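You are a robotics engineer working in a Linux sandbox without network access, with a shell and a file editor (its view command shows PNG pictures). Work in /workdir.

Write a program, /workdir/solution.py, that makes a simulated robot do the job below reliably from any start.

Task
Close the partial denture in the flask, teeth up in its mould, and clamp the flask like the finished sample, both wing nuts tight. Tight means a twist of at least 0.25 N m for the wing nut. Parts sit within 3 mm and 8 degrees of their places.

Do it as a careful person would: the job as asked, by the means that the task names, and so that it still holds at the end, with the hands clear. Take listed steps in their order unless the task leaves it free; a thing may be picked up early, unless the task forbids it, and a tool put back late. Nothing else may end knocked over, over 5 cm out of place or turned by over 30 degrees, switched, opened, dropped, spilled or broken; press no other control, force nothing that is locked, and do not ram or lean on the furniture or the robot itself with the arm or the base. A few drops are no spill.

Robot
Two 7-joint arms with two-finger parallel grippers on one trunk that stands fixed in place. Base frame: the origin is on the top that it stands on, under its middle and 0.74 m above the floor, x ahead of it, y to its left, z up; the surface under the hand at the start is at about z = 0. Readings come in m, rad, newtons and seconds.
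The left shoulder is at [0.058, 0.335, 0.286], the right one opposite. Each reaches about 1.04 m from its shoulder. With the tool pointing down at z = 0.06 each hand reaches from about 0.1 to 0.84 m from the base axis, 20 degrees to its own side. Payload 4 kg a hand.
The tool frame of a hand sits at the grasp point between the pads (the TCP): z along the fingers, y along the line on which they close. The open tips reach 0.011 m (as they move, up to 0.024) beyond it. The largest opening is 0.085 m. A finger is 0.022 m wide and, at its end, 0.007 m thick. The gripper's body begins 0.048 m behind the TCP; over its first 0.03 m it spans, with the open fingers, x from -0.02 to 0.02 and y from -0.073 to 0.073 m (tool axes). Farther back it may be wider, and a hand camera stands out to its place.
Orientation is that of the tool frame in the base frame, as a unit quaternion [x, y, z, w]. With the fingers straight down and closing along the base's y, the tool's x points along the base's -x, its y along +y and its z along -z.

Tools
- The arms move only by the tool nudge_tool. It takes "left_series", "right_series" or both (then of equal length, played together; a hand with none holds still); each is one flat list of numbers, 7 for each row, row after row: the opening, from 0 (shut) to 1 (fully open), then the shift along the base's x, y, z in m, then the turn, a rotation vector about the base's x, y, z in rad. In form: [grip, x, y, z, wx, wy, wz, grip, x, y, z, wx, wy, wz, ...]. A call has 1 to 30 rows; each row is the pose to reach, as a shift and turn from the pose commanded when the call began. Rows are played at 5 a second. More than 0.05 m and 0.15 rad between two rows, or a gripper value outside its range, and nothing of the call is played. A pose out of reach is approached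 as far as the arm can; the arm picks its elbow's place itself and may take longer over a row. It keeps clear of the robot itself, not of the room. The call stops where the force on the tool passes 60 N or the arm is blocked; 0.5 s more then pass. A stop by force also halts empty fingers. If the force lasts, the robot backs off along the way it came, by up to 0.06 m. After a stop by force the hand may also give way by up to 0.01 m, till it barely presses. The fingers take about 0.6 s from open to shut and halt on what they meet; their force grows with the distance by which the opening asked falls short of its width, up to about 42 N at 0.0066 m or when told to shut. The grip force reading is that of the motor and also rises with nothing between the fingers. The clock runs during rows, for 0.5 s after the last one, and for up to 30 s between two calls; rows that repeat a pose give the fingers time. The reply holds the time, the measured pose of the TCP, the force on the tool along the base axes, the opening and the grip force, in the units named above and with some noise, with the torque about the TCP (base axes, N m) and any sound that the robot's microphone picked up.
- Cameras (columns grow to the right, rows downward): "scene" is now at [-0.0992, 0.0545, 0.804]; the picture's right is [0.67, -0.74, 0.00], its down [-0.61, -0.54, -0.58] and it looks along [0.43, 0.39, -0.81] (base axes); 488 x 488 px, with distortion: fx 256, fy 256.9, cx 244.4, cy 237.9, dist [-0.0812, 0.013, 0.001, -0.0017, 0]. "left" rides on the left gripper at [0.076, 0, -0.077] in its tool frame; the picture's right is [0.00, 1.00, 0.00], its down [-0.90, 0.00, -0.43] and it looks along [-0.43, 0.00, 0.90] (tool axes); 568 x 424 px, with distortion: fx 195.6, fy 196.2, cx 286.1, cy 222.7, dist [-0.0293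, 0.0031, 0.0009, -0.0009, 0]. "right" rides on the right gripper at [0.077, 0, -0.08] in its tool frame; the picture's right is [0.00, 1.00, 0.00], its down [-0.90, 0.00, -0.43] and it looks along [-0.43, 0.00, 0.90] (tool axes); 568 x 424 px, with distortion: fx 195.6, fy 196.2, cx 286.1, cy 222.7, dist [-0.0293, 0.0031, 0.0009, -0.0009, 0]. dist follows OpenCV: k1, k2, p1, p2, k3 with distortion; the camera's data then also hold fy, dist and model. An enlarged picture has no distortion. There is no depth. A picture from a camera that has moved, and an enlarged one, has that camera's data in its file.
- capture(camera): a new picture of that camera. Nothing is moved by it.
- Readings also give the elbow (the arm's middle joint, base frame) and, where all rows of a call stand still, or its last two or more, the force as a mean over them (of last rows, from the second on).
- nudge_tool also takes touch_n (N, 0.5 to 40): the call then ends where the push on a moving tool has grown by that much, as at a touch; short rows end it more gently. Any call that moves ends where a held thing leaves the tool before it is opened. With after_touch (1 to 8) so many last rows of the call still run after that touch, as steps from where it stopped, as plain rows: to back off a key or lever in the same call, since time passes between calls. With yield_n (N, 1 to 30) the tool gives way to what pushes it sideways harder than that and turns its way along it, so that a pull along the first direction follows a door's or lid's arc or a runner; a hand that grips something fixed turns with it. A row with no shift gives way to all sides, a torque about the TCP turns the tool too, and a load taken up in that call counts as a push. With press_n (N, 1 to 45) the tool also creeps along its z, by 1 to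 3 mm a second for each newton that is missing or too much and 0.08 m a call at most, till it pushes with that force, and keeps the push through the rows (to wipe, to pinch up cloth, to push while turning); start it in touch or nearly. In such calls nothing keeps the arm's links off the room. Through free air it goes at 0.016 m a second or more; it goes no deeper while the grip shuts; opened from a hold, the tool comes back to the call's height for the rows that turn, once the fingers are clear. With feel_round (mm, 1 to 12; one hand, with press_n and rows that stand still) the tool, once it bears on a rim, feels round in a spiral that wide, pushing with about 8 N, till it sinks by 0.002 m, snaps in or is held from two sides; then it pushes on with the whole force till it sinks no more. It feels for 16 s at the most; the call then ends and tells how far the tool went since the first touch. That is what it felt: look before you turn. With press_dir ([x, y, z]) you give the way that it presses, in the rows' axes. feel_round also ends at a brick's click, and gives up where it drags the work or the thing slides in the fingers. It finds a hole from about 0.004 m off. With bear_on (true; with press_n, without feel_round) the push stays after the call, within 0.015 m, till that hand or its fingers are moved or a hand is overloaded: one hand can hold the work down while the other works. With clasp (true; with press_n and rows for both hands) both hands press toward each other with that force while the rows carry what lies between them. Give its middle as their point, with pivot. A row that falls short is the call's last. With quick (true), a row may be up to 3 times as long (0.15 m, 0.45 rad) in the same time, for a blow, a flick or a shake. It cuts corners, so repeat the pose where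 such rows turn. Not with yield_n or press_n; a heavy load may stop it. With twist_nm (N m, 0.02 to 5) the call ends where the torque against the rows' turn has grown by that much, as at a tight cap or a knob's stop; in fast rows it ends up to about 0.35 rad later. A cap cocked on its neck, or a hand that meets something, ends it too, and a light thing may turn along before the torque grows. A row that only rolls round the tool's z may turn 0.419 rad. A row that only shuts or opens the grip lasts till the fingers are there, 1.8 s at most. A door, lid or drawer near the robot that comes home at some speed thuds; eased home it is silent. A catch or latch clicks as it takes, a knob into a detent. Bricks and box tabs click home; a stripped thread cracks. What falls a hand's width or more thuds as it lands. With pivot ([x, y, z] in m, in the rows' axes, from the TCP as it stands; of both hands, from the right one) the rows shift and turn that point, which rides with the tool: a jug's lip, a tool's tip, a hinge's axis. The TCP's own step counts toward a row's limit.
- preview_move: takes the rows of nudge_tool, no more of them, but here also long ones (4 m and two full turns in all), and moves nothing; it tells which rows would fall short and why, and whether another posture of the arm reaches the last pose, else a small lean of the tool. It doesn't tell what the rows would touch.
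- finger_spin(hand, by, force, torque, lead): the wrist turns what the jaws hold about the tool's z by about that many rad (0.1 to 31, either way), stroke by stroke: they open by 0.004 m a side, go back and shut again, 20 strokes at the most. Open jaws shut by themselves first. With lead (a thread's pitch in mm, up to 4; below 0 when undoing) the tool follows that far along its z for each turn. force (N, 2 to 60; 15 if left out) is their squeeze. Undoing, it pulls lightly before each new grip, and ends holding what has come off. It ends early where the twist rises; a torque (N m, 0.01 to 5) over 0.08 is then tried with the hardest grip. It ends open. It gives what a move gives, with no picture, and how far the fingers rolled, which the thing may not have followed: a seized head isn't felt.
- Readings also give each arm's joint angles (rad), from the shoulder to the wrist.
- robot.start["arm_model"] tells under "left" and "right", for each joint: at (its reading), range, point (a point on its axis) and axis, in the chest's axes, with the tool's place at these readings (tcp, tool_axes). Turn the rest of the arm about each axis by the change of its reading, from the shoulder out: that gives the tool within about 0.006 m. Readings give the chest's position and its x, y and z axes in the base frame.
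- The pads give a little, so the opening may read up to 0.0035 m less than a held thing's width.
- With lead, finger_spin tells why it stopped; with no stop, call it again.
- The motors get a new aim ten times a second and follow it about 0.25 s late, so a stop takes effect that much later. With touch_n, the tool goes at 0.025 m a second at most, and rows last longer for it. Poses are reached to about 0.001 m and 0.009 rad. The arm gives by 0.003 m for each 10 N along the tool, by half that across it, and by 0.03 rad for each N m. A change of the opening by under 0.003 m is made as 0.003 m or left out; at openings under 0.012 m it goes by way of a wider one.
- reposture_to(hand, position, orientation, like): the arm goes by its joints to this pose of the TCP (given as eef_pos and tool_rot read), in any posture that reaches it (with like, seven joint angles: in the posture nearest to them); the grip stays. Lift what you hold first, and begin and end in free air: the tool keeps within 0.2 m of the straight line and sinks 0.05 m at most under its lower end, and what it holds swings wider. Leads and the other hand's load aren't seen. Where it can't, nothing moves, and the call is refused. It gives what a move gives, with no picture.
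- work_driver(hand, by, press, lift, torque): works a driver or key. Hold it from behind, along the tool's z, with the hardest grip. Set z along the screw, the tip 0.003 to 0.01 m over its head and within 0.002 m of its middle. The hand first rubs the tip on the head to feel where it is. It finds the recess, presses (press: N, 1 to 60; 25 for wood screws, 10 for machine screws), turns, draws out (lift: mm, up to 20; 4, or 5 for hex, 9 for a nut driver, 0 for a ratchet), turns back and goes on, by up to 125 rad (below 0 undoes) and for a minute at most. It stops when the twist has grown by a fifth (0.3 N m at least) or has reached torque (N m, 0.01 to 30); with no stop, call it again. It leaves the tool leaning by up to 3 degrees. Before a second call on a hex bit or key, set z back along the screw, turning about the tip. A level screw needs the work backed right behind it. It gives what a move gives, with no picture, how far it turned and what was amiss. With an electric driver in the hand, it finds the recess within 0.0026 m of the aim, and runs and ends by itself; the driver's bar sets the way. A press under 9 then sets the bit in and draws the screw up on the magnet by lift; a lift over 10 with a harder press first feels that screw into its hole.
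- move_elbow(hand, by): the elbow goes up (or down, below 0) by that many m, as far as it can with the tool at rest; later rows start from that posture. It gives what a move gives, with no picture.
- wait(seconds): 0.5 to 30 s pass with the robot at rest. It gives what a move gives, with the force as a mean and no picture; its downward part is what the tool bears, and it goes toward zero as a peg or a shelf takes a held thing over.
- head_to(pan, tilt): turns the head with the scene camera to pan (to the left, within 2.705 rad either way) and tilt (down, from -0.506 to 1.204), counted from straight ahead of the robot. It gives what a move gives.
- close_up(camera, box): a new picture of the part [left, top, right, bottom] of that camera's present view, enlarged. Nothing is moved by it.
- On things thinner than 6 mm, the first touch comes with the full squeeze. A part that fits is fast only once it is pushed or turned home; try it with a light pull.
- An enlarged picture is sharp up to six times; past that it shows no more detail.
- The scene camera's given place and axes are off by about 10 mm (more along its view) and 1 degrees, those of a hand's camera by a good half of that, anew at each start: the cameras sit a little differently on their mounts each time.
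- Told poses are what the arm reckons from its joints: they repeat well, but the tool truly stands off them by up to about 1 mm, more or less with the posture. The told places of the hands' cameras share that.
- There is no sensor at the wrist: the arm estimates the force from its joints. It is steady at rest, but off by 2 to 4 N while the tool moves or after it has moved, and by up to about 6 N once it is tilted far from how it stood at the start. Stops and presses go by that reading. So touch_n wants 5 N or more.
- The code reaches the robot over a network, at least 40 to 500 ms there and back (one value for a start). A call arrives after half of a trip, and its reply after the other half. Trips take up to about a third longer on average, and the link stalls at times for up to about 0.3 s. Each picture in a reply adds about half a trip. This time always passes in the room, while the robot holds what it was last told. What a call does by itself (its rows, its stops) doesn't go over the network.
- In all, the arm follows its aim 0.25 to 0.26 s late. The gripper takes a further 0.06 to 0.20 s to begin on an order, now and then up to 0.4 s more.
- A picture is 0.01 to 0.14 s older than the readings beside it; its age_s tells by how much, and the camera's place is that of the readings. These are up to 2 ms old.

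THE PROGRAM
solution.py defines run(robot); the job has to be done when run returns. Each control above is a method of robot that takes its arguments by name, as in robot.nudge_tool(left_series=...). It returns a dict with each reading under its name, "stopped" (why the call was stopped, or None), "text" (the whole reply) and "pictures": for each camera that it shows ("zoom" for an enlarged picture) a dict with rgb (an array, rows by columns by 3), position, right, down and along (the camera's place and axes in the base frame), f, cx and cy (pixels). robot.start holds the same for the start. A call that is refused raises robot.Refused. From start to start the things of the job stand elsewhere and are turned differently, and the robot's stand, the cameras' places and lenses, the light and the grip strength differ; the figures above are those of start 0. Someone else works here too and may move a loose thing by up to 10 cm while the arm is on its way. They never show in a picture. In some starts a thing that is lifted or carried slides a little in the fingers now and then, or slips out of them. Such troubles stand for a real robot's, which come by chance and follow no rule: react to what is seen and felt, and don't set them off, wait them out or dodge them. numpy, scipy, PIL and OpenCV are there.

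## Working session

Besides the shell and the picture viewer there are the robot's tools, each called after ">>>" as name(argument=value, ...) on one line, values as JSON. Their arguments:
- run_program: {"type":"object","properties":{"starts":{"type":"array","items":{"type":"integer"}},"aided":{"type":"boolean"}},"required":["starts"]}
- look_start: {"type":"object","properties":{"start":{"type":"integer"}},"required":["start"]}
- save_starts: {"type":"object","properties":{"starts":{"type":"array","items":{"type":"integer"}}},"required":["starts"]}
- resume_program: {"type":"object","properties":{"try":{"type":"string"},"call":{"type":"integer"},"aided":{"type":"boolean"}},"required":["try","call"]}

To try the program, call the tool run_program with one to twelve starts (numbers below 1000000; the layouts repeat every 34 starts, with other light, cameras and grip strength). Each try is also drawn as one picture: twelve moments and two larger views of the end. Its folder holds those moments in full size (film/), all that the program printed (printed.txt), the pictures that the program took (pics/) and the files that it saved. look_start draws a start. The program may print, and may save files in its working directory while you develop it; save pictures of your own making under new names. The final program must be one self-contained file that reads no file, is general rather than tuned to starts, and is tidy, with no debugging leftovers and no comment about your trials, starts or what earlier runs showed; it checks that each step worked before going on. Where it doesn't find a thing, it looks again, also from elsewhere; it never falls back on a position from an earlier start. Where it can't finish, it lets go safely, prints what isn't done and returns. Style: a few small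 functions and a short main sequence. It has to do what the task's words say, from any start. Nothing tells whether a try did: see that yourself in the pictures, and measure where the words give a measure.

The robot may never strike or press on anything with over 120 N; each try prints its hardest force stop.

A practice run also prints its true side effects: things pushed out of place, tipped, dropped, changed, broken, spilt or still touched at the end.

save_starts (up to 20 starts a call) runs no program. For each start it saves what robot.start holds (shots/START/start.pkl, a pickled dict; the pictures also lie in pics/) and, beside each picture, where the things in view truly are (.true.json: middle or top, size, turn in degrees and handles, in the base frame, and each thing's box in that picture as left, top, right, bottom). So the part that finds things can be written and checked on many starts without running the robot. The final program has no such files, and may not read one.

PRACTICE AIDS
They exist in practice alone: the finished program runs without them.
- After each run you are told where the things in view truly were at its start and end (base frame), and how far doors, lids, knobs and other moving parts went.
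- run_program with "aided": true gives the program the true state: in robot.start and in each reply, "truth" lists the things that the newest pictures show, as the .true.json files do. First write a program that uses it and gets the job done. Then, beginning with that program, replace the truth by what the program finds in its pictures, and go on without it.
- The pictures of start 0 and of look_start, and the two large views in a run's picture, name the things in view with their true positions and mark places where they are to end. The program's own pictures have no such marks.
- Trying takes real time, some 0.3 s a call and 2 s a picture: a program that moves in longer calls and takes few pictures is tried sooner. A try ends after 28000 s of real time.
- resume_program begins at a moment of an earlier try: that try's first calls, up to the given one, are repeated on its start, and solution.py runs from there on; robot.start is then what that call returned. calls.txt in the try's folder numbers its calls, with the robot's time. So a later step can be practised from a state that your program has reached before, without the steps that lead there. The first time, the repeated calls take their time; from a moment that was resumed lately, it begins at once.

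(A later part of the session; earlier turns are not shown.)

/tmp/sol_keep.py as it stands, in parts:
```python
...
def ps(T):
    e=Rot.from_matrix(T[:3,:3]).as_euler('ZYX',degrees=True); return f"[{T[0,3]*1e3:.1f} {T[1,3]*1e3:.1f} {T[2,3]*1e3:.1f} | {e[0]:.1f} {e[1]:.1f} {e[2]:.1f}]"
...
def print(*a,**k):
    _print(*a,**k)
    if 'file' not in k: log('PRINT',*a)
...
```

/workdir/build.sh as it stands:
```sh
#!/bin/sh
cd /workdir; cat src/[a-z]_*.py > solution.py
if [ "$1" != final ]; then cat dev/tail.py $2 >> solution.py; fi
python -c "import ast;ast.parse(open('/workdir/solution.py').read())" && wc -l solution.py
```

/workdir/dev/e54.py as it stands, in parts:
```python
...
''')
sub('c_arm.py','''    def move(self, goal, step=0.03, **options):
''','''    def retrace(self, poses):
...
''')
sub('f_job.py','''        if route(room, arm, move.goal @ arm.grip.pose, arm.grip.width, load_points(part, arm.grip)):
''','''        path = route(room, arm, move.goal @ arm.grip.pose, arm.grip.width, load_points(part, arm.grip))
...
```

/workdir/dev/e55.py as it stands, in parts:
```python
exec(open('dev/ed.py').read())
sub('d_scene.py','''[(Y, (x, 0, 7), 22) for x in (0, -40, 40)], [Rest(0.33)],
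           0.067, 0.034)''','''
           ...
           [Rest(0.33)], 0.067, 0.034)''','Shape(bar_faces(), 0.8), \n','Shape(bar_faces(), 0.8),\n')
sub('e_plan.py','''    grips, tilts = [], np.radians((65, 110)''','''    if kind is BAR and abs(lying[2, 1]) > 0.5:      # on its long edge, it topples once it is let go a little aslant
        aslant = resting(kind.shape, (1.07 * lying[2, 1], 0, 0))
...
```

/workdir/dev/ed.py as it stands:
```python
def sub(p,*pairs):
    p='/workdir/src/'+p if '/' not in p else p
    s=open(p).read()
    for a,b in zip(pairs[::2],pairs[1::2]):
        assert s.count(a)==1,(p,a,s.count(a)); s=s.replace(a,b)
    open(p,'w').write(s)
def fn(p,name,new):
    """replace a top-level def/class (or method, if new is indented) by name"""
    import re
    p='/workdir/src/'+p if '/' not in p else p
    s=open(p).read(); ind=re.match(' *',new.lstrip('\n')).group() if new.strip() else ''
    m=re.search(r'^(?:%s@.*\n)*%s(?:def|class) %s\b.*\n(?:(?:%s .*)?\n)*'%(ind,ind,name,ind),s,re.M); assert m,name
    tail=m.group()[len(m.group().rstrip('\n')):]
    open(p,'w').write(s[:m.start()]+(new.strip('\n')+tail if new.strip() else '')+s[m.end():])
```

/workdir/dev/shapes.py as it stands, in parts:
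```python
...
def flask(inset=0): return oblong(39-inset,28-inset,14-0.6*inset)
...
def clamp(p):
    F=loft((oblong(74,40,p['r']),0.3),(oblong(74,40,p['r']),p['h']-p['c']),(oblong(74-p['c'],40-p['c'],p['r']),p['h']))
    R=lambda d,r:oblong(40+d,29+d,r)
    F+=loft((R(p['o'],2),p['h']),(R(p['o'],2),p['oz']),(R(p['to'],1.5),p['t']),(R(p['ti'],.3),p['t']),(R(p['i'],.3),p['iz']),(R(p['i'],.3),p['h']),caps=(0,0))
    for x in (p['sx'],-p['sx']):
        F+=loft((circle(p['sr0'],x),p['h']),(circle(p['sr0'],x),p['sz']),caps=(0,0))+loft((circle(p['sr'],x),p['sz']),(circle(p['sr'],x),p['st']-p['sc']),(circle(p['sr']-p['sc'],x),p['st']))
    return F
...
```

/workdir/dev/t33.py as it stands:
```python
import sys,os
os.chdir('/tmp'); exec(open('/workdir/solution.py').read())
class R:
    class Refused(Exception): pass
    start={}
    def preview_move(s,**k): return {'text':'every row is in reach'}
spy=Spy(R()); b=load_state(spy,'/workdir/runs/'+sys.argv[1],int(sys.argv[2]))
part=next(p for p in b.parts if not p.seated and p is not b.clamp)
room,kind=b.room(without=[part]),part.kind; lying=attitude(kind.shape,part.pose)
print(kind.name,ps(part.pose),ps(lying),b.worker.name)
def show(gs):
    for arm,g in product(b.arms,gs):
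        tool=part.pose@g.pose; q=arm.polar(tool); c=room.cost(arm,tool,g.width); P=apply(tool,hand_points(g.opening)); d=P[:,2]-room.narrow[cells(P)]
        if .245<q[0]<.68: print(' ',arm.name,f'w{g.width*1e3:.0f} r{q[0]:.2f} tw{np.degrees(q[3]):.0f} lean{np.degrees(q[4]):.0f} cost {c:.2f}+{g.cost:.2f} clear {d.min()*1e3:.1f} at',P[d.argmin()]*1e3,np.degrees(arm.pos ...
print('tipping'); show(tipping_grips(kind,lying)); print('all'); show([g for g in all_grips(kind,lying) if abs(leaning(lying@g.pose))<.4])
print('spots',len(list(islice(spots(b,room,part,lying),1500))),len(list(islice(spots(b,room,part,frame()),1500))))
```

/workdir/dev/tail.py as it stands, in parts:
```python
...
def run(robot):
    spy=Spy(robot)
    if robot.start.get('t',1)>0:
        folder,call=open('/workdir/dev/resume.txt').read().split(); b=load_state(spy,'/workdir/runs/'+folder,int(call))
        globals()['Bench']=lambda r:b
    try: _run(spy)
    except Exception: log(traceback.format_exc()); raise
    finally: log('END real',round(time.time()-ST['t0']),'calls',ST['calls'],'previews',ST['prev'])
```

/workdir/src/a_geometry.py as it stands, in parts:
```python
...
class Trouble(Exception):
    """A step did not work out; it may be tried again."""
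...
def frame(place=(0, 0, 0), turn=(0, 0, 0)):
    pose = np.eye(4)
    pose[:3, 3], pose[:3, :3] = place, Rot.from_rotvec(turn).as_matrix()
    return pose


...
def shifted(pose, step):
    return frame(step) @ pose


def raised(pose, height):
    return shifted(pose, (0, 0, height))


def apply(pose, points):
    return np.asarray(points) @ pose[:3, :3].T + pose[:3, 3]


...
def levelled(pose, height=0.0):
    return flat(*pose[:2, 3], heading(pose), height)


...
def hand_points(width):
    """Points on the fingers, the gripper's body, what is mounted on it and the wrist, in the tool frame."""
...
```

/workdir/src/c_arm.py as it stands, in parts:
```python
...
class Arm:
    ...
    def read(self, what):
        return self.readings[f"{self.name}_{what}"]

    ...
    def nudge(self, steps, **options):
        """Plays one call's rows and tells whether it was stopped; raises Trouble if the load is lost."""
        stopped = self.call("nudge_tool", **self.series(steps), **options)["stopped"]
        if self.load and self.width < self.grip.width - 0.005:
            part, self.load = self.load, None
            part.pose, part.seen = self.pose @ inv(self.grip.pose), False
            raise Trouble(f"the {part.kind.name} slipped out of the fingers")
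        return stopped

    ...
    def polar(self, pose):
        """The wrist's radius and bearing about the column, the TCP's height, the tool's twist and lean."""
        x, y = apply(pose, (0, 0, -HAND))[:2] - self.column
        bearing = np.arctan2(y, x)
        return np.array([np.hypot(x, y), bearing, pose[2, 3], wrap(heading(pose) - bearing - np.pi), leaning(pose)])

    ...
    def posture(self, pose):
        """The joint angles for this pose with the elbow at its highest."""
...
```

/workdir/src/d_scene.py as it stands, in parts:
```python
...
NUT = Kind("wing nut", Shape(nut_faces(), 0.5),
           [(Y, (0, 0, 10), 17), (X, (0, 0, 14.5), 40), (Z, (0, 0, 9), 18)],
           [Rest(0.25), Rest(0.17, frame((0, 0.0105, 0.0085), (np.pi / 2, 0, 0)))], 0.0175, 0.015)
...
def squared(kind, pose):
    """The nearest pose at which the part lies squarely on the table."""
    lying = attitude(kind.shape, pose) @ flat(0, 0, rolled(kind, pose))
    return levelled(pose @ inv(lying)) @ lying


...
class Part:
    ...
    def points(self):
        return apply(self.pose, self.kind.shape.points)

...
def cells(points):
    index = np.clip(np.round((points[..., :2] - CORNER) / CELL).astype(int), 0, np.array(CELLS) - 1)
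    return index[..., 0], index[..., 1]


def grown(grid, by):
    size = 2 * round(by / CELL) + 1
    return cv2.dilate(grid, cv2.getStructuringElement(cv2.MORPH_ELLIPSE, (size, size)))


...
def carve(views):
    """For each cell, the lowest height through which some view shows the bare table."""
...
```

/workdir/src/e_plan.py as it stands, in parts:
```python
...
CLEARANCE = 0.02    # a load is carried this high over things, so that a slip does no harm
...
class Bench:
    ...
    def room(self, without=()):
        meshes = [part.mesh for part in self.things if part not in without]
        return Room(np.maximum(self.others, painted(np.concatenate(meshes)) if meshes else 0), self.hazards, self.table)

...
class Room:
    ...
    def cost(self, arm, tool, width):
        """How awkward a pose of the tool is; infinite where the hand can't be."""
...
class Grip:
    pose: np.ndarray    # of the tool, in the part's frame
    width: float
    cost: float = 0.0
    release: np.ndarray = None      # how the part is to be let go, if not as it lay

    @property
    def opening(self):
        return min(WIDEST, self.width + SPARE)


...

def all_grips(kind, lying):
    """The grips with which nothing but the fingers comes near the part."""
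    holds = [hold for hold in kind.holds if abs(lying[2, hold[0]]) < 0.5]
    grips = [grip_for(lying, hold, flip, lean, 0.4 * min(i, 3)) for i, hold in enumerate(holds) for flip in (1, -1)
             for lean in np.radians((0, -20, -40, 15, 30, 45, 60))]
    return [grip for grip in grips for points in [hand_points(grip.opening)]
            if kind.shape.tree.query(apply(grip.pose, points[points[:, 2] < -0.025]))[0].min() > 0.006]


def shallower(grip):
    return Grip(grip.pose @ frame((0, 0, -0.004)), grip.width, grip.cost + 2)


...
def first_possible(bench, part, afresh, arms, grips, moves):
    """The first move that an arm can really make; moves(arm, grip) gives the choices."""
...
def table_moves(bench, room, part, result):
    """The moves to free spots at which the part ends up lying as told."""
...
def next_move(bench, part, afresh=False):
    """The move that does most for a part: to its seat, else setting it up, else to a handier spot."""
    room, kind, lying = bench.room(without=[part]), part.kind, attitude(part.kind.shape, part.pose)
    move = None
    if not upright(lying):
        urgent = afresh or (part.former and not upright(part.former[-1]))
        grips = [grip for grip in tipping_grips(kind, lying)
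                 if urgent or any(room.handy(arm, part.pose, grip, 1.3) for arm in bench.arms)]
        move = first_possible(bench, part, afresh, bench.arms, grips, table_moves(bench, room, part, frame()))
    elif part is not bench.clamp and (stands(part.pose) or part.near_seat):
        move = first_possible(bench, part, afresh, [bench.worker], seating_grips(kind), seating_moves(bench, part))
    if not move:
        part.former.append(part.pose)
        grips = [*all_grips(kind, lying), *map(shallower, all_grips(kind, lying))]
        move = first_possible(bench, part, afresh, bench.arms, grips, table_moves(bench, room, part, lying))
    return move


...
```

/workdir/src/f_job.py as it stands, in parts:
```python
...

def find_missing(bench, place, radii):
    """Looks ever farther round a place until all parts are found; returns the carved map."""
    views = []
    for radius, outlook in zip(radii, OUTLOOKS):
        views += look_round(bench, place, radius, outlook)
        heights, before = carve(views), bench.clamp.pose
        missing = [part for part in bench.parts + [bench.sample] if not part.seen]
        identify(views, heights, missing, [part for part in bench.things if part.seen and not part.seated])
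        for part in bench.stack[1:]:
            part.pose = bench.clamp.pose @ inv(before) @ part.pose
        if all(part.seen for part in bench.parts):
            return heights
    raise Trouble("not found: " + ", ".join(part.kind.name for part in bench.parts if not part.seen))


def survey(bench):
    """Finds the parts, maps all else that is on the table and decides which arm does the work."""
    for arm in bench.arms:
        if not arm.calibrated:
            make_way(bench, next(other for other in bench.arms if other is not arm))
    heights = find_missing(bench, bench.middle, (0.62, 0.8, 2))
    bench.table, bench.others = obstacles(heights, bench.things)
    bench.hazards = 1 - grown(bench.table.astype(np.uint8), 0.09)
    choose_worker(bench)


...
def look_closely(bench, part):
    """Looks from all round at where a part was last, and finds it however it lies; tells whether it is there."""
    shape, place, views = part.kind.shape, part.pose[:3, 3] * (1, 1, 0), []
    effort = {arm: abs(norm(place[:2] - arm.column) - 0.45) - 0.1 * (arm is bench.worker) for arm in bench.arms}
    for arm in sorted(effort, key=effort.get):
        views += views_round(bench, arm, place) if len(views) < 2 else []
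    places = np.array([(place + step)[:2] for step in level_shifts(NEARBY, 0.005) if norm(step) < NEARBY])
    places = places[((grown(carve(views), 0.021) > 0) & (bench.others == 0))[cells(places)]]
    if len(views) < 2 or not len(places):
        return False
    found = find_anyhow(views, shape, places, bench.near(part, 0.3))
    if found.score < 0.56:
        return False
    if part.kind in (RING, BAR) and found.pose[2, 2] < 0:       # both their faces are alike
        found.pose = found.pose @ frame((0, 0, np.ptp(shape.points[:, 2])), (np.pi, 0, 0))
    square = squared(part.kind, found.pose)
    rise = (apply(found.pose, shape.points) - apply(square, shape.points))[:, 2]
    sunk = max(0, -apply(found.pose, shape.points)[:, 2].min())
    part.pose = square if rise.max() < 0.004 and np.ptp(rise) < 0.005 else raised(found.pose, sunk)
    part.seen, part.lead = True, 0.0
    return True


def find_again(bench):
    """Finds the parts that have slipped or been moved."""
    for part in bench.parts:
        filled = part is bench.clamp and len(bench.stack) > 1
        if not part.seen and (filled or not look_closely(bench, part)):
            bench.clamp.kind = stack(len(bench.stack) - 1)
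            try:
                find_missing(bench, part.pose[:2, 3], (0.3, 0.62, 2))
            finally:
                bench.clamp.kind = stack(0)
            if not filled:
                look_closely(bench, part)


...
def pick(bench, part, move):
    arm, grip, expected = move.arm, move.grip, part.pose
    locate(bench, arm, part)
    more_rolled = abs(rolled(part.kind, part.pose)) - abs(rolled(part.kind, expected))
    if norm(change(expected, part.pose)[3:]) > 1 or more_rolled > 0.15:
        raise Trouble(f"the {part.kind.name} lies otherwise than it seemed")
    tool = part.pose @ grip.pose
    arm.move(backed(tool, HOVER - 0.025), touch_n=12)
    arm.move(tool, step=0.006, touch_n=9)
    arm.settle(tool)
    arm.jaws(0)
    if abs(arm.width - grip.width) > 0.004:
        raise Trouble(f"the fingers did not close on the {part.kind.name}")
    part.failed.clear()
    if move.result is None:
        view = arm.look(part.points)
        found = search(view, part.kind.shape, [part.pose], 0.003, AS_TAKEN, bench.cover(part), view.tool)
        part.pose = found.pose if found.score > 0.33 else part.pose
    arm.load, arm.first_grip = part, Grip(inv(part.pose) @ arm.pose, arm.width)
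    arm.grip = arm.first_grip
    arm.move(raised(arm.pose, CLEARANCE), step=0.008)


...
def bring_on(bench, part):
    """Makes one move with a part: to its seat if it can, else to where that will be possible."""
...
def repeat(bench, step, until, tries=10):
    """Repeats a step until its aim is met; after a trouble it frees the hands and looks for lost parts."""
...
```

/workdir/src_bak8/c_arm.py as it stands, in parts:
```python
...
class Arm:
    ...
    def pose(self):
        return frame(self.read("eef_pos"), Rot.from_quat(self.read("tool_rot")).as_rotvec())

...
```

```bash
cd /workdir && python - <<'E'
exec(open('dev/ed.py').read())
sub('d_scene.py',
"[(Y, (0, 0, 10), 17), (X, (0, 0, 14.5), 40), (Z, (0, 0, 9), 18)],",
"[(Y, (0, 0, 10), 17), (X, (0, 0, 14.5), 40), (Z, (0, 0, 9), 18), *[(Y, (x, 0, 14), 3.4) for x in (-21, 21)]],")
sub('c_arm.py',"self.width < self.grip.width - 0.005:","self.width < self.grip.width - min(0.005, self.grip.width / 2):")
sub('e_plan.py',
'''    release: np.ndarray = None      # how the part is to be let go, if not as it lay
''','''    release: np.ndarray = None      # how the part is to be let go, if not as it lay
    cramped: bool = False           # whether the part is to be drawn out along the fingers
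''',
'''def all_grips(kind, lying):''','''def all_grips(kind, lying, thinnest=6):''',
'''if abs(lying[2, hold[0]]) < 0.5]''','''if abs(lying[2, hold[0]]) < 0.5 and hold[2] > thinnest]''',
'''def shallower(grip):
    return Grip(grip.pose @ frame((0, 0, -0.004)), grip.width, grip.cost + 2)
''','''def cramped_grips(part, lying):
    """Grips for a part in a tight spot: to one side, less deep, or level although the part lies aslant."""
    middle, square = part.kind.shape.points.mean(0), squared(part.kind, part.pose)
    skew = inv(part.pose) @ shifted(square, apply(part.pose, middle) - apply(square, middle))
    return [Grip(turn @ inv(lying) @ shifted(tool, aside * np.cross(tool[:3, 1], (0, 0, 1)) + (0, 0, up)),
                 grip.width, grip.cost + 100 * (abs(aside) + up), lying @ inv(turn), cramped=True)
            for grip in all_grips(part.kind, lying, thinnest=0) for tool in [lying @ grip.pose]
            for aside, up, turn in product((0, -0.007, 0.007), (0, 0.004), (frame(), skew))]
''',
'''        grips = [*all_grips(kind, lying), *map(shallower, all_grips(kind, lying))]
        move = first_possible(bench, part, afresh, bench.arms, grips, table_moves(bench, room, part, lying))
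''','''        moves = table_moves(bench, room, part, lying)
        move = (first_possible(bench, part, afresh, bench.arms, all_grips(kind, lying), moves)
                or first_possible(bench, part, afresh, bench.arms, cramped_grips(part, lying), moves))
''')
sub('f_job.py',
'''    if abs(arm.width - grip.width) > 0.004:''','''    if abs(arm.width - grip.width) > min(0.004, grip.width / 2):''',
'''    arm.move(raised(arm.pose, CLEARANCE), step=0.008)
''','''    arm.move(arm.pose @ frame((0, 0, -0.04)) if grip.cramped else raised(arm.pose, CLEARANCE), step=0.008)
''',
'''def find_missing(bench, place, radii):
    """Looks ever farther round a place until all parts are found; returns the carved map."""''',
'''def find_missing(bench, wanted, place, radii):
    """Looks ever farther round a place until the wanted parts are found; returns the carved map."""''',
'''for part in bench.parts + [bench.sample] if not part.seen]''','''for part in wanted + [bench.sample] if not part.seen]''',
'''        if all(part.seen for part in bench.parts):
            return heights
    raise Trouble("not found: " + ", ".join(part.kind.name for part in bench.parts if not part.seen))''',
'''        if all(part.seen for part in wanted):
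            return heights
    raise Trouble("not found: " + ", ".join(part.kind.name for part in wanted if not part.seen))''',
'''find_missing(bench, bench.middle,''','''find_missing(bench, bench.parts, bench.middle,''',
'''find_missing(bench, part.pose[:2, 3],''','''find_missing(bench, [part], part.pose[:2, 3],''',
'''    places = places[((grown(carve(views), 0.021) > 0) & (bench.others == 0))[cells(places)]]
''','''    heights = carve(views)
    places = places[((grown(heights, 0.021) > 0) & (bench.others == 0))[cells(places)]]
''',
'''    part.seen, part.lead = True, 0.0
    return True
''','''    part.seen, part.lead = True, 0.0
    if grown(bench.others, 0.03)[cells(part.points)].any():     # what stands beside it is now known more exactly
        bench.others = np.minimum(bench.others, grown(heights, 0.006))
    return True
''')
E
./build.sh dev; cat > dev/t36.py <<'E'
exec(open('/workdir/dev/t33.py').read().split("print('tipping')")[0])
import time; t=time.time(); gs=cramped_grips(part,lying); L=[]
for arm,g in product(b.arms,gs):
    tool=part.pose@g.pose; c=room.cost(arm,tool,g.width)
    if c<np.inf: L.append((c+g.cost,arm,g,tool))
print(len(gs),len(L),round(time.time()-t,1),'s')
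for c,arm,g,tool in sorted(L,key=lambda x:x[0])[:5]:
    q=arm.polar(tool); P=apply(tool,hand_points(g.opening)); d=P[:,2]-room.narrow[cells(P)]
    print(f' {c:.2f}',arm.name,f'w{g.width*1e3:.0f} r{q[0]:.2f} tw{np.degrees(q[3]):.0f} lean{np.degrees(q[4]):.0f} roll{np.degrees(np.arcsin(tool[2,1])):.0f} clear {d.min()*1e3:.1f}',ps(tool))
E
for a in "226 383" "161 496" "157 144" "208 100"; do set -- $a; python dev/t36.py 048_start$1 $2 | cut -c1-150; done;  python dev/t36.py 047_start161 167
```

```text
2033 solution.py
wing nut [452.6 541.8 10.8 | -74.3 -1.7 0.0] [0.0 0.0 0.0 | 0.0 0.0 0.0] left
672 45 0.2 s
 2.75 left w3 r0.44 tw-86 lean-20 roll-0 clear 6.1 [459.6 516.7 43.0 | -74.3 20.0 180.0]
 3.12 left w3 r0.44 tw-87 lean-18 roll-0 clear 3.7 [459.3 517.5 47.8 | -74.3 18.3 -180.0]
 3.15 left w3 r0.44 tw-86 lean-20 roll-0 clear 10.1 [459.6 516.7 47.0 | -74.3 20.0 180.0]
 3.25 left w3 r0.44 tw90 lean13 roll0 clear 2.9 [459.0 518.8 48.3 | 105.7 -13.3 180.0]
 3.31 left w3 r0.44 tw91 lean15 roll0 clear 2.6 [459.2 517.9 47.5 | 105.7 -15.0 180.0]
wing nut [339.4 618.1 8.5 | -7.9 18.1 90.0] [0.0 0.0 8.5 | 0.0 0.0 90.0] left
336 0 0.2 s
denture [445.7 506.1 33.3 | 96.9 -3.7 -34.2] [0.0 0.0 0.0 | 0.0 0.0 0.0] left
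336 42 0.1 s
 0.14 left w10 r0.42 tw69 lean-0 roll0 clear 5.7 [439.7 510.9 63.9 | 94.3 0.0 180.0]
 0.38 left w10 r0.42 tw-111 lean-0 roll-0 clear 5.7 [439.7 510.9 63.9 | -85.7 0.0 180.0]
 0.54 left w10 r0.42 tw69 lean-0 roll0 clear 9.7 [439.7 510.9 67.9 | 94.3 0.0 180.0]
 0.61 left w10 r0.39 tw-96 lean-20 roll-0 clear 3.9 [440.1 505.6 62.8 | -85.7 20.0 180.0]
 0.68 left w10 r0.40 tw80 lean15 roll0 clear 4.3 [440.0 506.9 63.3 | 94.3 -15.0 180.0]
denture [370.2 499.5 32.6 | 91.6 4.8 -31.5] [0.0 0.0 0.0 | 0.0 0.0 0.0] left
336 42 0.1 s
 0.13 left w10 r0.35 tw65 lean-0 roll0 clear 5.4 [364.4 506.0 63.6 | 94.6 0.0 180.0]
 0.41 left w10 r0.35 tw-115 lean-0 roll-0 clear 5.4 [364.4 506.0 63.6 | -85.4 0.0 180.0]
 0.53 left w10 r0.35 tw65 lean-0 roll0 clear 9.4 [364.4 506.0 67.6 | 94.6 0.0 180.0]
 0.66 left w10 r0.32 tw-97 lean-20 roll-0 clear 3.6 [364.8 500.8 62.5 | -85.4 20.0 180.0]
 0.80 left w10 r0.32 tw78 lean15 roll0 clear 4.0 [364.7 502.0 63.0 | 94.6 -15.0 -180.0]
denture [276.7 554.6 41.8 | -132.0 -4.4 -99.1] [0.0 0.0 7.4 | 0.0 0.0 -90.0] left
336 57 0.1 s
 0.93 left w36 r0.33 tw73 lean-20 roll0 clear 0.4 [280.4 551.2 62.5 | 137.3 20.0 180.0]
 1.34 left w36 r0.31 tw-88 lean-0 roll-0 clear 6.8 [278.8 552.7 62.3 | -42.7 0.0 180.0]
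 1.36 left w36 r0.31 tw92 lean-0 roll0 clear 6.8 [278.8 552.7 62.3 | 137.3 0.0 180.0]
 1.40 left w15 r0.31 tw3 lean-0 roll-0 clear 0.1 [279.4 546.7 59.6 | 47.3 0.0 180.0]
 1.63 left w36 r0.31 tw-87 lean-0 roll-0 clear 1.8 [283.9 548.0 62.3 | -42.7 0.0 180.0]
```

```bash
cd /workdir && python - <<'E'
exec(open('dev/ed.py').read())
sub('e_plan.py',
'''    cramped: bool = False           # whether the part is to be drawn out along the fingers
''','',
', lying @ inv(turn), cramped=True)',', lying @ inv(turn))',
'part.kind.shape.points.mean(0), squared(part.kind, part.pose)','part.kind.shape.points.mean(0), levelled(part.pose @ inv(lying)) @ lying')
sub('f_job.py',
'''    arm.move(arm.pose @ frame((0, 0, -0.04)) if grip.cramped else raised(arm.pose, CLEARANCE), step=0.008)
''','''    arm.move(raised(arm.pose, CLEARANCE), step=0.008)
    x, y, z = apply(inv(bench.bar.pose), part.pose[:3, 3])
    if bench.bar.seated and abs(x) < 0.095 and abs(y) < 0.035 and z < -0.03:    # out from under the bar
        arm.move(shifted(arm.pose, np.copysign(0.03, y) * bench.bar.pose[:3, 1]), step=0.008)
''')
E
./build.sh dev; cat >> dev/t36.py <<'E'
if not L:
  R2=[]
  for arm,g in product([b.worker],gs):
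    tool=part.pose@g.pose; P=apply(tool,hand_points(g.opening)); d=P[:,2]-room.narrow[cells(P)]; q=arm.polar(tool)
    R2.append((-d.min(),f'w{g.width*1e3:.0f} r{q[0]:.2f} tw{np.degrees(q[3]):.0f} lean{np.degrees(q[4]):.0f} clear {d.min()*1e3:.1f} at {apply(inv(b.clamp.pose),P[d.argmin()])*1e3} {np.degrees(arm.posture(tool)[4:])}'))
  for x in sorted(R2)[:8]: print(x[1])
E
python dev/t36.py 048_start161 496
```

```text
2035 solution.py
wing nut [339.4 618.1 8.5 | -7.9 18.1 90.0] [0.0 0.0 8.5 | 0.0 0.0 90.0] left
336 19 0.1 s
 1.78 left w40 r0.48 tw29 lean-20 roll0 clear 0.2 [338.1 608.4 29.3 | 82.1 20.0 180.0]
 2.07 left w40 r0.49 tw29 lean-20 roll0 clear 3.8 [339.0 615.3 25.3 | 82.1 20.0 180.0]
 2.47 left w40 r0.49 tw29 lean-20 roll0 clear 7.8 [339.0 615.3 29.3 | 82.1 20.0 180.0]
 2.81 left w40 r0.57 tw25 lean-40 roll0 clear 3.5 [338.6 612.4 27.2 | 82.1 40.0 180.0]
 3.10 left w40 r0.57 tw24 lean-40 roll0 clear 3.5 [339.6 619.4 23.2 | 82.1 40.0 180.0]
```

```bash
cd /workdir && python - <<'E'
s=open('dev/tail.py').read()
s=s.replace("folder,call=open('/workdir/dev/resume.txt').read().split();","folder,call=next(l.split() for l in open('/workdir/dev/resume.txt') if l.split()[0].split('_')[1]==os.getcwd().split('_')[1]);")
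open('dev/tail.py','w').write(s)
E
printf "048_start226 383\n048_start161 496\n048_start157 144\n048_start231 685\n" > dev/resume.txt; cat > dev/x_short.py <<'E'

def do_job(bench):
    for part in bench.flask[:3]+[None]:
        if part and not part.seated:
            repeat(bench, lambda: bring_on(bench, part), lambda: part.seated); return
    repeat(bench, lambda: bring_on(bench, bench.nuts[0]), lambda: bench.nuts[0].seated)
E
./build.sh dev dev/x_short.py; ls -d runs/*resum* runs/*_from* 2>/dev/null | tail -3; ls runs | sed -n '38,60p' | tr '\n' ' '
```

```text
2041 solution.py
028_start6 028_start7 028_start8 028_start9 029_start0 029_start3 030_start20 030_start25 030_start5 031_start0 031_start25 031_start9 032_start0 033_start0 034_start13 034_start17 034_start2 034_start23 034_start27 034_start30 034_start31 034_start33 034_start43 
```

>>> resume_program(try="048_start226", call=383, aided=true)

```text
start 226: the program ran to its end; ended at 670 s after 44 calls; force stops 0; side effects: none; picture: runs/049_start226/film.png
truly, at the start (base frame, m): flask clamp middle [0.398, 0.558, 0.047], turned -1.0 degrees; lower flask half middle [0.247, 0.505, 0.016], turned -44.0 degrees; partial denture middle [0.503, 0.324, 0.008], turned 154.0 degrees; flask ring middle [0.34, 0.791, 0.012], turned -85.0 degrees; flask lid middle [0.378, 0.357, 0.008], turned -54.0 degrees; pressure bar middle [0.244, 0.341, 0.005], turned 61.0 degrees; wing nut middle [0.514, 0.497, 0.009], turned 93.0 degrees; wing nut middle [0.256, 0.689, 0.009], turned -69.0 degrees; folded yellow t-shirt middle [0.352, -0.105, 0.031], turned 91.0 degrees; folded yellow t-shirt middle [0.349, -0.109, 0.01], turned 89.0 degrees; finished sample middle [0.104, 0.52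, 0.049], turned 105.0 degrees
truly, at the end (base frame, m): flask clamp middle [0.398, 0.558, 0.047], turned -1.0 degrees; lower flask half middle [0.398, 0.558, 0.028], turned -2.0 degrees; partial denture middle [0.398, 0.558, 0.038], turned -2.0 degrees; flask ring middle [0.398, 0.558, 0.046], turned 179.0 degrees; flask lid middle [0.398, 0.557, 0.06], turned -1.0 degrees; pressure bar middle [0.398, 0.558, 0.072], turned -1.0 degrees; wing nut middle [0.456, 0.557, 0.095], turned -90.0 degrees; wing nut middle [0.256, 0.689, 0.009], turned -69.0 degrees; finished sample middle [0.104, 0.52, 0.049], turned 105.0 degrees; sample sign middle [-0.011, 0.52, 0.081], turned 90.0 degrees; gauze box middle [-0.046, 0.74, 0.03], turned 81.0 degrees
truly, parts that move: teal box right back ear turns from 90 (shut) to 0 (open) degrees: 0 at the start, 0 to 0 on the way, 0 at the end
The denture is closed in the flask, and both wing nuts are tight.
```

>>> resume_program(try="048_start157", call=144, aided=true)

```text
start 157: the program ran to its end; ended at 338 s after 45 calls; force stops 0; side effects: none; picture: runs/050_start157/film.png
truly, at the start (base frame, m): flask clamp middle [0.441, 0.506, 0.047], turned -81.0 degrees; lower flask half middle [0.357, 0.325, 0.016], turned 51.0 degrees; partial denture middle [0.479, 0.34, 0.008], turned -129.0 degrees; flask ring middle [0.384, 0.679, 0.012], turned 61.0 degrees; flask lid middle [0.246, 0.532, 0.008], turned -57.0 degrees; pressure bar middle [0.219, 0.332, 0.005], turned 75.0 degrees; wing nut middle [0.498, 0.678, 0.009], turned -127.0 degrees; wing nut middle [0.197, 0.659, 0.009], turned 105.0 degrees; folded yellow t-shirt middle [0.352, -0.105, 0.031], turned 91.0 degrees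; folded yellow t-shirt middle [0.349, -0.109, 0.01], turned 89.0 degrees; finished sample middle [0.104, 0.52, 0.049], turned 105.0 degrees
truly, at the end (base frame, m): flask clamp middle [0.44, 0.506, 0.047], turned -81.0 degrees; lower flask half middle [0.441, 0.506, 0.028], turned 99.0 degrees; partial denture middle [0.441, 0.506, 0.038], turned 99.0 degrees; flask ring middle [0.384, 0.679, 0.012], turned 61.0 degrees; flask lid middle [0.246, 0.532, 0.008], turned -57.0 degrees; pressure bar middle [0.219, 0.332, 0.005], turned 75.0 degrees; wing nut middle [0.498, 0.678, 0.009], turned -127.0 degrees; wing nut middle [0.197, 0.659, 0.009], turned 105.0 degrees; finished sample middle [0.104, 0.52, 0.049], turned 105.0 degrees; sample sign middle [-0.011, 0.52, 0.081], turned 90.0 degrees
truly, parts that move: teal box right back ear turns from 90 (shut) to 0 (open) degrees: 0 at the start, 0 to 0 on the way, 0 at the end
The denture is closed in the flask, and both wing nuts are tight.
```

>>> resume_program(try="048_start161", call=496, aided=true)

```text
start 161: the program ran to its end; ended at 1215 s after 672 calls; force stops 0; side effects: none; picture: runs/051_start161/film.png
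truly, at the start (base frame, m): flask clamp middle [0.285, 0.562, 0.047], turned -7.0 degrees; lower flask half middle [0.233, 0.329, 0.016], turned -1.0 degrees; partial denture middle [0.162, 0.561, 0.008], turned -46.0 degrees; flask ring middle [0.084, 0.665, 0.012], turned 155.0 degrees; flask lid middle [0.235, 0.434, 0.008], turned 10.0 degrees; pressure bar middle [0.146, 0.357, 0.005], turned 86.0 degrees; wing nut middle [0.36, 0.683, 0.009], turned 126.0 degrees; wing nut middle [0.112, 0.554, 0.009], turned 100.0 degrees; folded yellow t-shirt middle [0.202, -0.055, 0.031], turned 91.0 degrees; folded yellow t-shirt middle [0.199, -0.059, 0.01], turned 89.0 degrees; finished sample middle [-0.046, 0.57, 0.049], turned 105.0 degrees; gauze box middle [-0.196, 0.79, 0.03], turned 81.0 degrees; sample sign middle [-0.161, 0.57, 0.081], turned 90.0 degrees
truly, at the end (base frame, m): flask clamp middle [0.285, 0.562, 0.047], turned -6.0 degrees; lower flask half middle [0.285, 0.562, 0.028], turned -6.0 degrees; partial denture middle [0.285, 0.563, 0.038], turned -6.0 degrees; flask ring middle [0.285, 0.563, 0.046], turned 174.0 degrees; flask lid middle [0.284, 0.563, 0.06], turned -6.0 degrees; pressure bar middle [0.286, 0.562, 0.072], turned -7.0 degrees; wing nut middle [0.159, 0.864, 0.009], turned 80.0 degrees; wing nut middle [0.112, 0.554, 0.009], turned 100.0 degrees; finished sample middle [-0.046, 0.57, 0.049], turned 105.0 degrees
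Trouble: the fingers did not close on the wing nut
Trouble: the wing nut is not where it was
Trouble: the fingers did not close on the wing nut
Trouble: the left hand was held up on its way
Trouble: the fingers did not close on the wing nut
Trouble: the left hand was held up on its way
Trouble: the fingers did not close on the wing nut
Trouble: the fingers did not close on the wing nut
Trouble: the wing nut is not where it was
Trouble: the left hand was held up on its way
Stopped, as the left hand was held up on its way. Not done: the wing nut is not in its place; the wing nut is not in its place
```

>>> resume_program(try="048_start231", call=685, aided=true)

```text
start 231: the program ran to its end; ended at 1836 s after 295 calls; force stops 0; side effects: none; picture: runs/052_start231/film.png
truly, at the start (base frame, m): flask clamp middle [0.159, -0.102, 0.047], turned -84.0 degrees; lower flask half middle [0.012, 0.12, 0.016], turned -127.0 degrees; partial denture middle [0.039, -0.074, 0.008], turned 96.0 degrees; flask ring middle [0.04, -0.217, 0.012], turned -19.0 degrees; flask lid middle [0.152, 0.04, 0.008], turned -145.0 degrees; pressure bar middle [0.272, 0.022, 0.005], turned -102.0 degrees; wing nut middle [0.271, -0.231, 0.009], turned 42.0 degrees; wing nut middle [0.241, -0.328, 0.009], turned 55.0 degrees; sample sign middle [0.511, -0.12, 0.081], turned -90.0 degrees; gauze box middle [0.546, -0.34, 0.03], turned -99.0 degrees; finished sample middle [0.396, -0.12, 0.049], turned -75.0 degrees; pumice tub middle [0.536, 0.19, 0.05], turned -70.0 degrees
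truly, at the end (base frame, m): flask clamp middle [0.339, 0.217, 0.047], turned -100.0 degrees; lower flask half middle [0.339, 0.217, 0.028], turned -100.0 degrees; flask ring middle [0.339, 0.217, 0.046], turned 79.0 degrees; flask lid middle [0.339, 0.217, 0.06], turned 80.0 degrees; pressure bar middle [0.339, 0.218, 0.072], turned -100.0 degrees; wing nut middle [0.271, -0.231, 0.009], turned 42.0 degrees; wing nut middle [0.328, 0.16, 0.095], turned 170.0 degrees; folded yellow t-shirt middle [0.148, 0.505, 0.031], turned -89.0 degrees; folded yellow t-shirt middle [0.151, 0.509, 0.01], turned -91.0 degrees
Trouble: no way was found to move the wing nut
Trouble: no way was found to move the wing nut
Trouble: no way was found to move the wing nut
Trouble: no way was found to move the wing nut
Trouble: no way was found to move the wing nut
Trouble: the wing nut slipped out of the fingers
Trouble: the fingers did not close on the wing nut
Trouble: the wing nut is not where it was
The denture is closed in the flask, and both wing nuts are tight.
```

```bash
cd /workdir && grep -v "  at \|STATE\|move_elbow\|lead" runs/051_start161/log.txt | cut -c1-175 | head -56; echo; grep "MOVE\|ANY\|PRINT" runs/052_start231/log.txt | cut -c1-175
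```

```text
   0.0 MOVE wing nut left setup w40 r0.48 tw29 lean-20 -> r0.50 tw-49 [225.0 737.9 8.5 | -80.0 18.1 90.0] (real 660s, previews 2)
 861.6   o037 wing nut 0.67 [339.4 618.0 8.7 | -6.7 18.9 89.9] err [-0.8 -0.4 -0.3] yaw 180 tilt 90
 869.4 PRINT Trouble: the fingers did not close on the wing nut
 872.2 MOVE wing nut left setup w40 r0.48 tw30 lean-20 -> r0.50 tw-49 [225.0 737.9 8.5 | -80.0 18.9 89.9] (real 679s, previews 5)
 875.8   o038 wing nut 0.15 [353.1 622.3 8.7 | -18.3 6.3 89.9] err [ 0.8  2.3 -0.3] yaw 112 tilt 87
 875.8 PRINT Trouble: the wing nut is not where it was
 897.1 ANY1 wing nut 4 1193 0.95 [340.4 616.7 9.1 | 48.4 22.9 84.8] err [-0.6  0.   1. ] yaw 178 tilt 87 (real 731s)
 897.1     preview: left hand would fall short: row 10, 11, 12, 13 (row 10: joint 6 at its end (1 is at the shoulder); short by 0.006 m and 0.035 rad; another posture of the a
 897.1     preview: left hand would fall short: row 9, 10, 11, 12, 13 (row 9: joint 6 at its end (1 is at the shoulder); short by 0.015 m and 0.14 rad; another posture of the 
 897.1     preview: left hand would fall short: row 10, 11, 12, 13 (row 10: joint 6 at its end (1 is at the shoulder); short by 0.005 m and 0.052 rad; another posture of the a
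 897.1     preview: left hand would fall short: row 12, 13, 14 (row 12: joint 6 at its end (1 is at the shoulder); short by 0.03 m and 0.192 rad; another posture of the arm re
 897.1     preview: left hand would fall short: row 10, 11, 12, 13, 14 (row 10: joint 6 at its end (1 is at the shoulder); short by 0.028 m and 0.07 rad; another posture of th
 897.1     preview: left hand would fall short: row 11, 12, 13, 14 (row 11: joint 6 at its end (1 is at the shoulder); short by 0.004 m and 0.105 rad; another posture of the a
 897.1     preview: left hand would fall short: row 9, 10, 11, 12, 13, 14 (row 9: joint 6 at its end (1 is at the shoulder); short by 0.052 m and 0.227 rad; another posture of
 897.1     preview: left hand would fall short: row 10, 11, 12, 13 (row 10: joint 6 at its end (1 is at the shoulder); short by 0.007 m and 0.035 rad; another posture of the a
 897.1     preview: left hand would fall short: row 10, 11, 12, 13, 14 (row 10: joint 6 at its end (1 is at the shoulder); short by 0.036 m and 0.244 rad; another posture of t
 897.1     preview: left hand would fall short: row 11, 12, 13 (row 11: joint 6 at its end (1 is at the shoulder); short by 0.023 m and 0.14 rad; another posture of the arm re
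 897.1     preview: left hand would fall short: row 12, 13, 14 (row 12: joint 6 at its end (1 is at the shoulder); short by 0.029 m and 0.157 rad; another posture of the arm r
 897.1     preview: left hand would fall short: row 11, 12, 13, 14 (row 11: joint 6 at its end (1 is at the shoulder); short by 0.005 m and 0.017 rad; another posture of the a
 897.1     preview: left hand would fall short: row 13, 14, 15 (row 13: joint 6 at its end (1 is at the shoulder); short by 0.011 m and 0.052 rad; another posture of the arm r
 897.1     preview: left hand would fall short: row 13, 14 (row 13: joint 6 at its end (1 is at the shoulder); short by 0.051 m and 0.0 rad; another posture of the arm reaches
 897.1 MOVE wing nut left relay w18 r0.45 tw6 lean-8 -> r0.44 tw24 [307.2 776.1 8.5 | 80.0 0.0 90.0] (real 758s, previews 26)
 935.9   o039 wing nut 0.61 [340.2 616.8 8.7 | 49.2 18.9 90.0] err [-0.8 -0.1 -0.3] yaw 179 tilt 87
 943.6 PRINT Trouble: the fingers did not close on the wing nut
 959.8 IDENT 18 views
 959.8     clamp [284.9 562.4 0.0 | 173.6 0.0 0.0] err [-0.1  0.4 -0.1] yaw 180 tilt 0
 959.8     preview: left hand would fall short: row 12, 13, 14 (row 12: joint 6 at its end (1 is at the shoulder); short by 0.038 m and 0.768 rad; another posture of the arm r
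 959.8     preview: left hand would fall short: row 11, 12, 13, 14 (row 11: joint 6 at its end (1 is at the shoulder); short by 0.048 m and 0.349 rad; another posture of the a
 959.8     preview: left hand would fall short: row 12, 13, 14 (row 12: joint 6 at its end (1 is at the shoulder); short by 0.039 m and 0.489 rad; another posture of the arm r
 959.8     preview: left hand would fall short: row 19, 20, 21 (row 19: joint 6, 7 at its end (1 is at the shoulder); short by 0.019 m and 0.017 rad; another posture of the ar
 959.8     preview: left hand would fall short: row 19, 20, 21 (row 19: joint 6, 7 at its end (1 is at the shoulder); short by 0.019 m and 0.017 rad; another posture of the ar
 959.8     preview: left hand would fall short: row 19 (row 19: joint 6, 7 at its end (1 is at the shoulder); short by 0.019 m and 0.017 rad; another posture of the arm reache
 959.8     preview: left hand would fall short: row 19, 20 (row 19: joint 6, 7 at its end (1 is at the shoulder); short by 0.02 m and 0.017 rad; another posture of the arm rea
 959.8     preview: left hand would fall short: row 18, 19 (row 18: joint 6, 7 at its end (1 is at the shoulder); short by 0.019 m and 0.017 rad; another posture of the arm re
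 959.8     preview: left hand would fall short: row 18, 19, 20 (row 18: joint 6, 7 at its end (1 is at the shoulder); short by 0.056 m and 0.07 rad; another posture of the arm
 959.8     preview: left hand would fall short: row 17, 18 (row 17: joint 6, 7 at its end (1 is at the shoulder); short by 0.019 m and 0.017 rad; another posture of the arm re
 959.8     preview: left hand would fall short: row 19, 20 (row 19: joint 6, 7 at its end (1 is at the shoulder); short by 0.019 m and 0.017 rad; another posture of the arm re
 959.8     preview: left hand would fall short: row 19, 20 (row 19: joint 6, 7 at its end (1 is at the shoulder); short by 0.019 m and 0.017 rad; another posture of the arm re
 959.8     preview: left hand would fall short: row 19 (row 19: joint 6, 7 at its end (1 is at the shoulder); short by 0.019 m and 0.017 rad; another posture of the arm reache
 959.8     preview: left hand would fall short: row 18, 19 (row 18: joint 6, 7 at its end (1 is at the shoulder); short by 0.029 m and 0.017 rad; another posture of the arm re
 959.8     preview: left hand would fall short: row 18, 19 (row 18: joint 6, 7 at its end (1 is at the shoulder); short by 0.019 m and 0.017 rad; another posture of the arm re
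 959.8     preview: left hand would fall short: row 18, 19, 20 (row 18: joint 6, 7 at its end (1 is at the shoulder); short by 0.056 m and 0.07 rad; another posture of the arm
 959.8     preview: left hand would fall short: row 17, 18 (row 17: joint 6, 7 at its end (1 is at the shoulder); short by 0.019 m and 0.017 rad; another posture of the arm re
 959.8     preview: left hand would fall short: row 18, 19 (row 18: joint 6, 7 at its end (1 is at the shoulder); short by 0.019 m and 0.017 rad; another posture of the arm re
 959.8     preview: left hand would fall short: row 19, 20 (row 19: joint 6, 7 at its end (1 is at the shoulder); short by 0.019 m and 0.017 rad; another posture of the arm re
 959.8     preview: left hand would fall short: row 18, 19 (row 18: joint 6, 7 at its end (1 is at the shoulder); short by 0.019 m and 0.017 rad; another posture of the arm re
 959.8     preview: left hand would fall short: row 18, 19 (row 18: joint 6, 7 at its end (1 is at the shoulder); short by 0.019 m and 0.017 rad; another posture of the arm re
 959.8     preview: left hand would fall short: row 18, 19, 20 (row 18: joint 6, 7 at its end (1 is at the shoulder); short by 0.045 m and 0.105 rad; another posture of the ar
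 959.8     preview: left hand would fall short: row 17, 18 (row 17: joint 6, 7 at its end (1 is at the shoulder); short by 0.019 m and 0.017 rad; another posture of the arm re
 959.8     preview: left hand would fall short: row 18 (row 18: joint 6, 7 at its end (1 is at the shoulder); short by 0.019 m and 0.017 rad; another posture of the arm reache
 959.8     preview: left hand would fall short: row 19, 20, 21 (row 19: joint 6, 7 at its end (1 is at the shoulder); short by 0.019 m and 0.017 rad; another posture of the ar
 959.8     preview: left hand would fall short: row 19, 20 (row 19: joint 6, 7 at its end (1 is at the shoulder); short by 0.019 m and 0.017 rad; another posture of the arm re
 959.8     preview: left hand would fall short: row 19 (row 19: joint 6, 7 at its end (1 is at the shoulder); short by 0.019 m and 0.017 rad; another posture of the arm reache
 959.8     preview: left hand would fall short: row 18, 19, 20 (row 18: joint 6, 7 at its end (1 is at the shoulder); short by 0.02 m and 0.017 rad; another posture of the arm
 959.8     preview: left hand would fall short: row 18, 19 (row 18: joint 6, 7 at its end (1 is at the shoulder); short by 0.019 m and 0.017 rad; another posture of the arm re
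 959.8     preview: left hand would fall short: row 18, 19 (row 18: joint 6, 7 at its end (1 is at the shoulder); short by 0.056 m and 0.07 rad; another posture of the arm rea

1135.8 PRINT Trouble: no way was found to move the wing nut
1157.4 ANY1 wing nut 4 623 0.77 [481.6 -400.1 -0.5 | -96.3 -3.5 -0.3] err [ 1.7 -0.5 -1. ] yaw 179 tilt 0 (real 909s)
1194.7 PRINT Trouble: no way was found to move the wing nut
1218.8 ANY2 wing nut 4 760 0.77 [481.8 -399.7 -0.2 | 84.8 0.5 0.7] err [ 1.9 -0.7 -0.7] yaw -0 tilt 0 (real 972s)
1257.4 PRINT Trouble: no way was found to move the wing nut
1329.0 ANY3 wing nut 4 773 0.76 [481.8 -399.4 -0.2 | -95.0 -0.5 0.5] err [ 1.8 -0.3 -0.7] yaw 180 tilt 0 (real 1083s)
1369.0 PRINT Trouble: no way was found to move the wing nut
1393.1 ANY4 wing nut 4 773 0.76 [481.8 -399.9 -0.8 | 85.1 1.6 -0.5] err [ 1.7 -0.6 -1.3] yaw 0 tilt 0 (real 1150s)
1433.0 PRINT Trouble: no way was found to move the wing nut
1454.5 ANY5 wing nut 4 772 0.76 [481.7 -399.3 -0.1 | 85.6 -0.2 1.2] err [ 1.9 -0.4 -0.6] yaw 1 tilt 0 (real 1214s)
1454.5 MOVE wing nut right relay w3 r0.43 tw-81 lean-0 -> r0.31 tw-14 [289.7 -164.2 0.0 | -160.0 0.0 0.0] (real 1233s, previews 32)
1504.2 PRINT Trouble: the wing nut slipped out of the fingers
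1583.6 ANY6 wing nut 4 810 0.85 [465.5 -408.0 9.2 | -114.1 21.1 93.5] err [ 2.  -0.5 -0.4] yaw 181 tilt 90 (real 1337s)
1583.6 MOVE wing nut right setup w40 r0.40 tw-15 lean-0 -> r0.50 tw-15 [428.1 29.8 8.5 | -60.0 21.1 90.0] (real 1354s, previews 45)
1628.9 PRINT Trouble: the fingers did not close on the wing nut
1632.3 MOVE wing nut right setup w40 r0.40 tw-14 lean-0 -> r0.50 tw-15 [428.1 29.8 8.5 | -60.0 18.9 90.0] (real 1373s, previews 48)
1637.5 PRINT Trouble: the wing nut is not where it was
1665.8 ANY7 wing nut 4 817 0.82 [477.1 -421.6 8.5 | -149.9 19.4 -89.7] err [ 1.3 -0.6 -0.4] yaw 181 tilt 90 (real 1418s)
1665.8 MOVE wing nut right relay w18 r0.36 tw-125 lean-19 -> r0.31 tw64 [320.9 -148.5 8.5 | 100.0 -0.0 -90.0] (real 1433s, previews 55)
1745.0 MOVE wing nut left setup w40 r0.52 tw-95 lean-20 -> r0.50 tw103 [277.0 -131.5 2.7 | -80.0 0.0 -20.0] (real 1486s, previews 60)
1788.2 MOVE wing nut left seat w17 r0.51 tw-15 lean-0 -> r0.32 tw22 [329.0 160.5 84.5 | -10.4 0.0 0.0] (real 1522s, previews 64)
1824.5 PRINT The denture is closed in the flask, and both wing nuts are tight.
```

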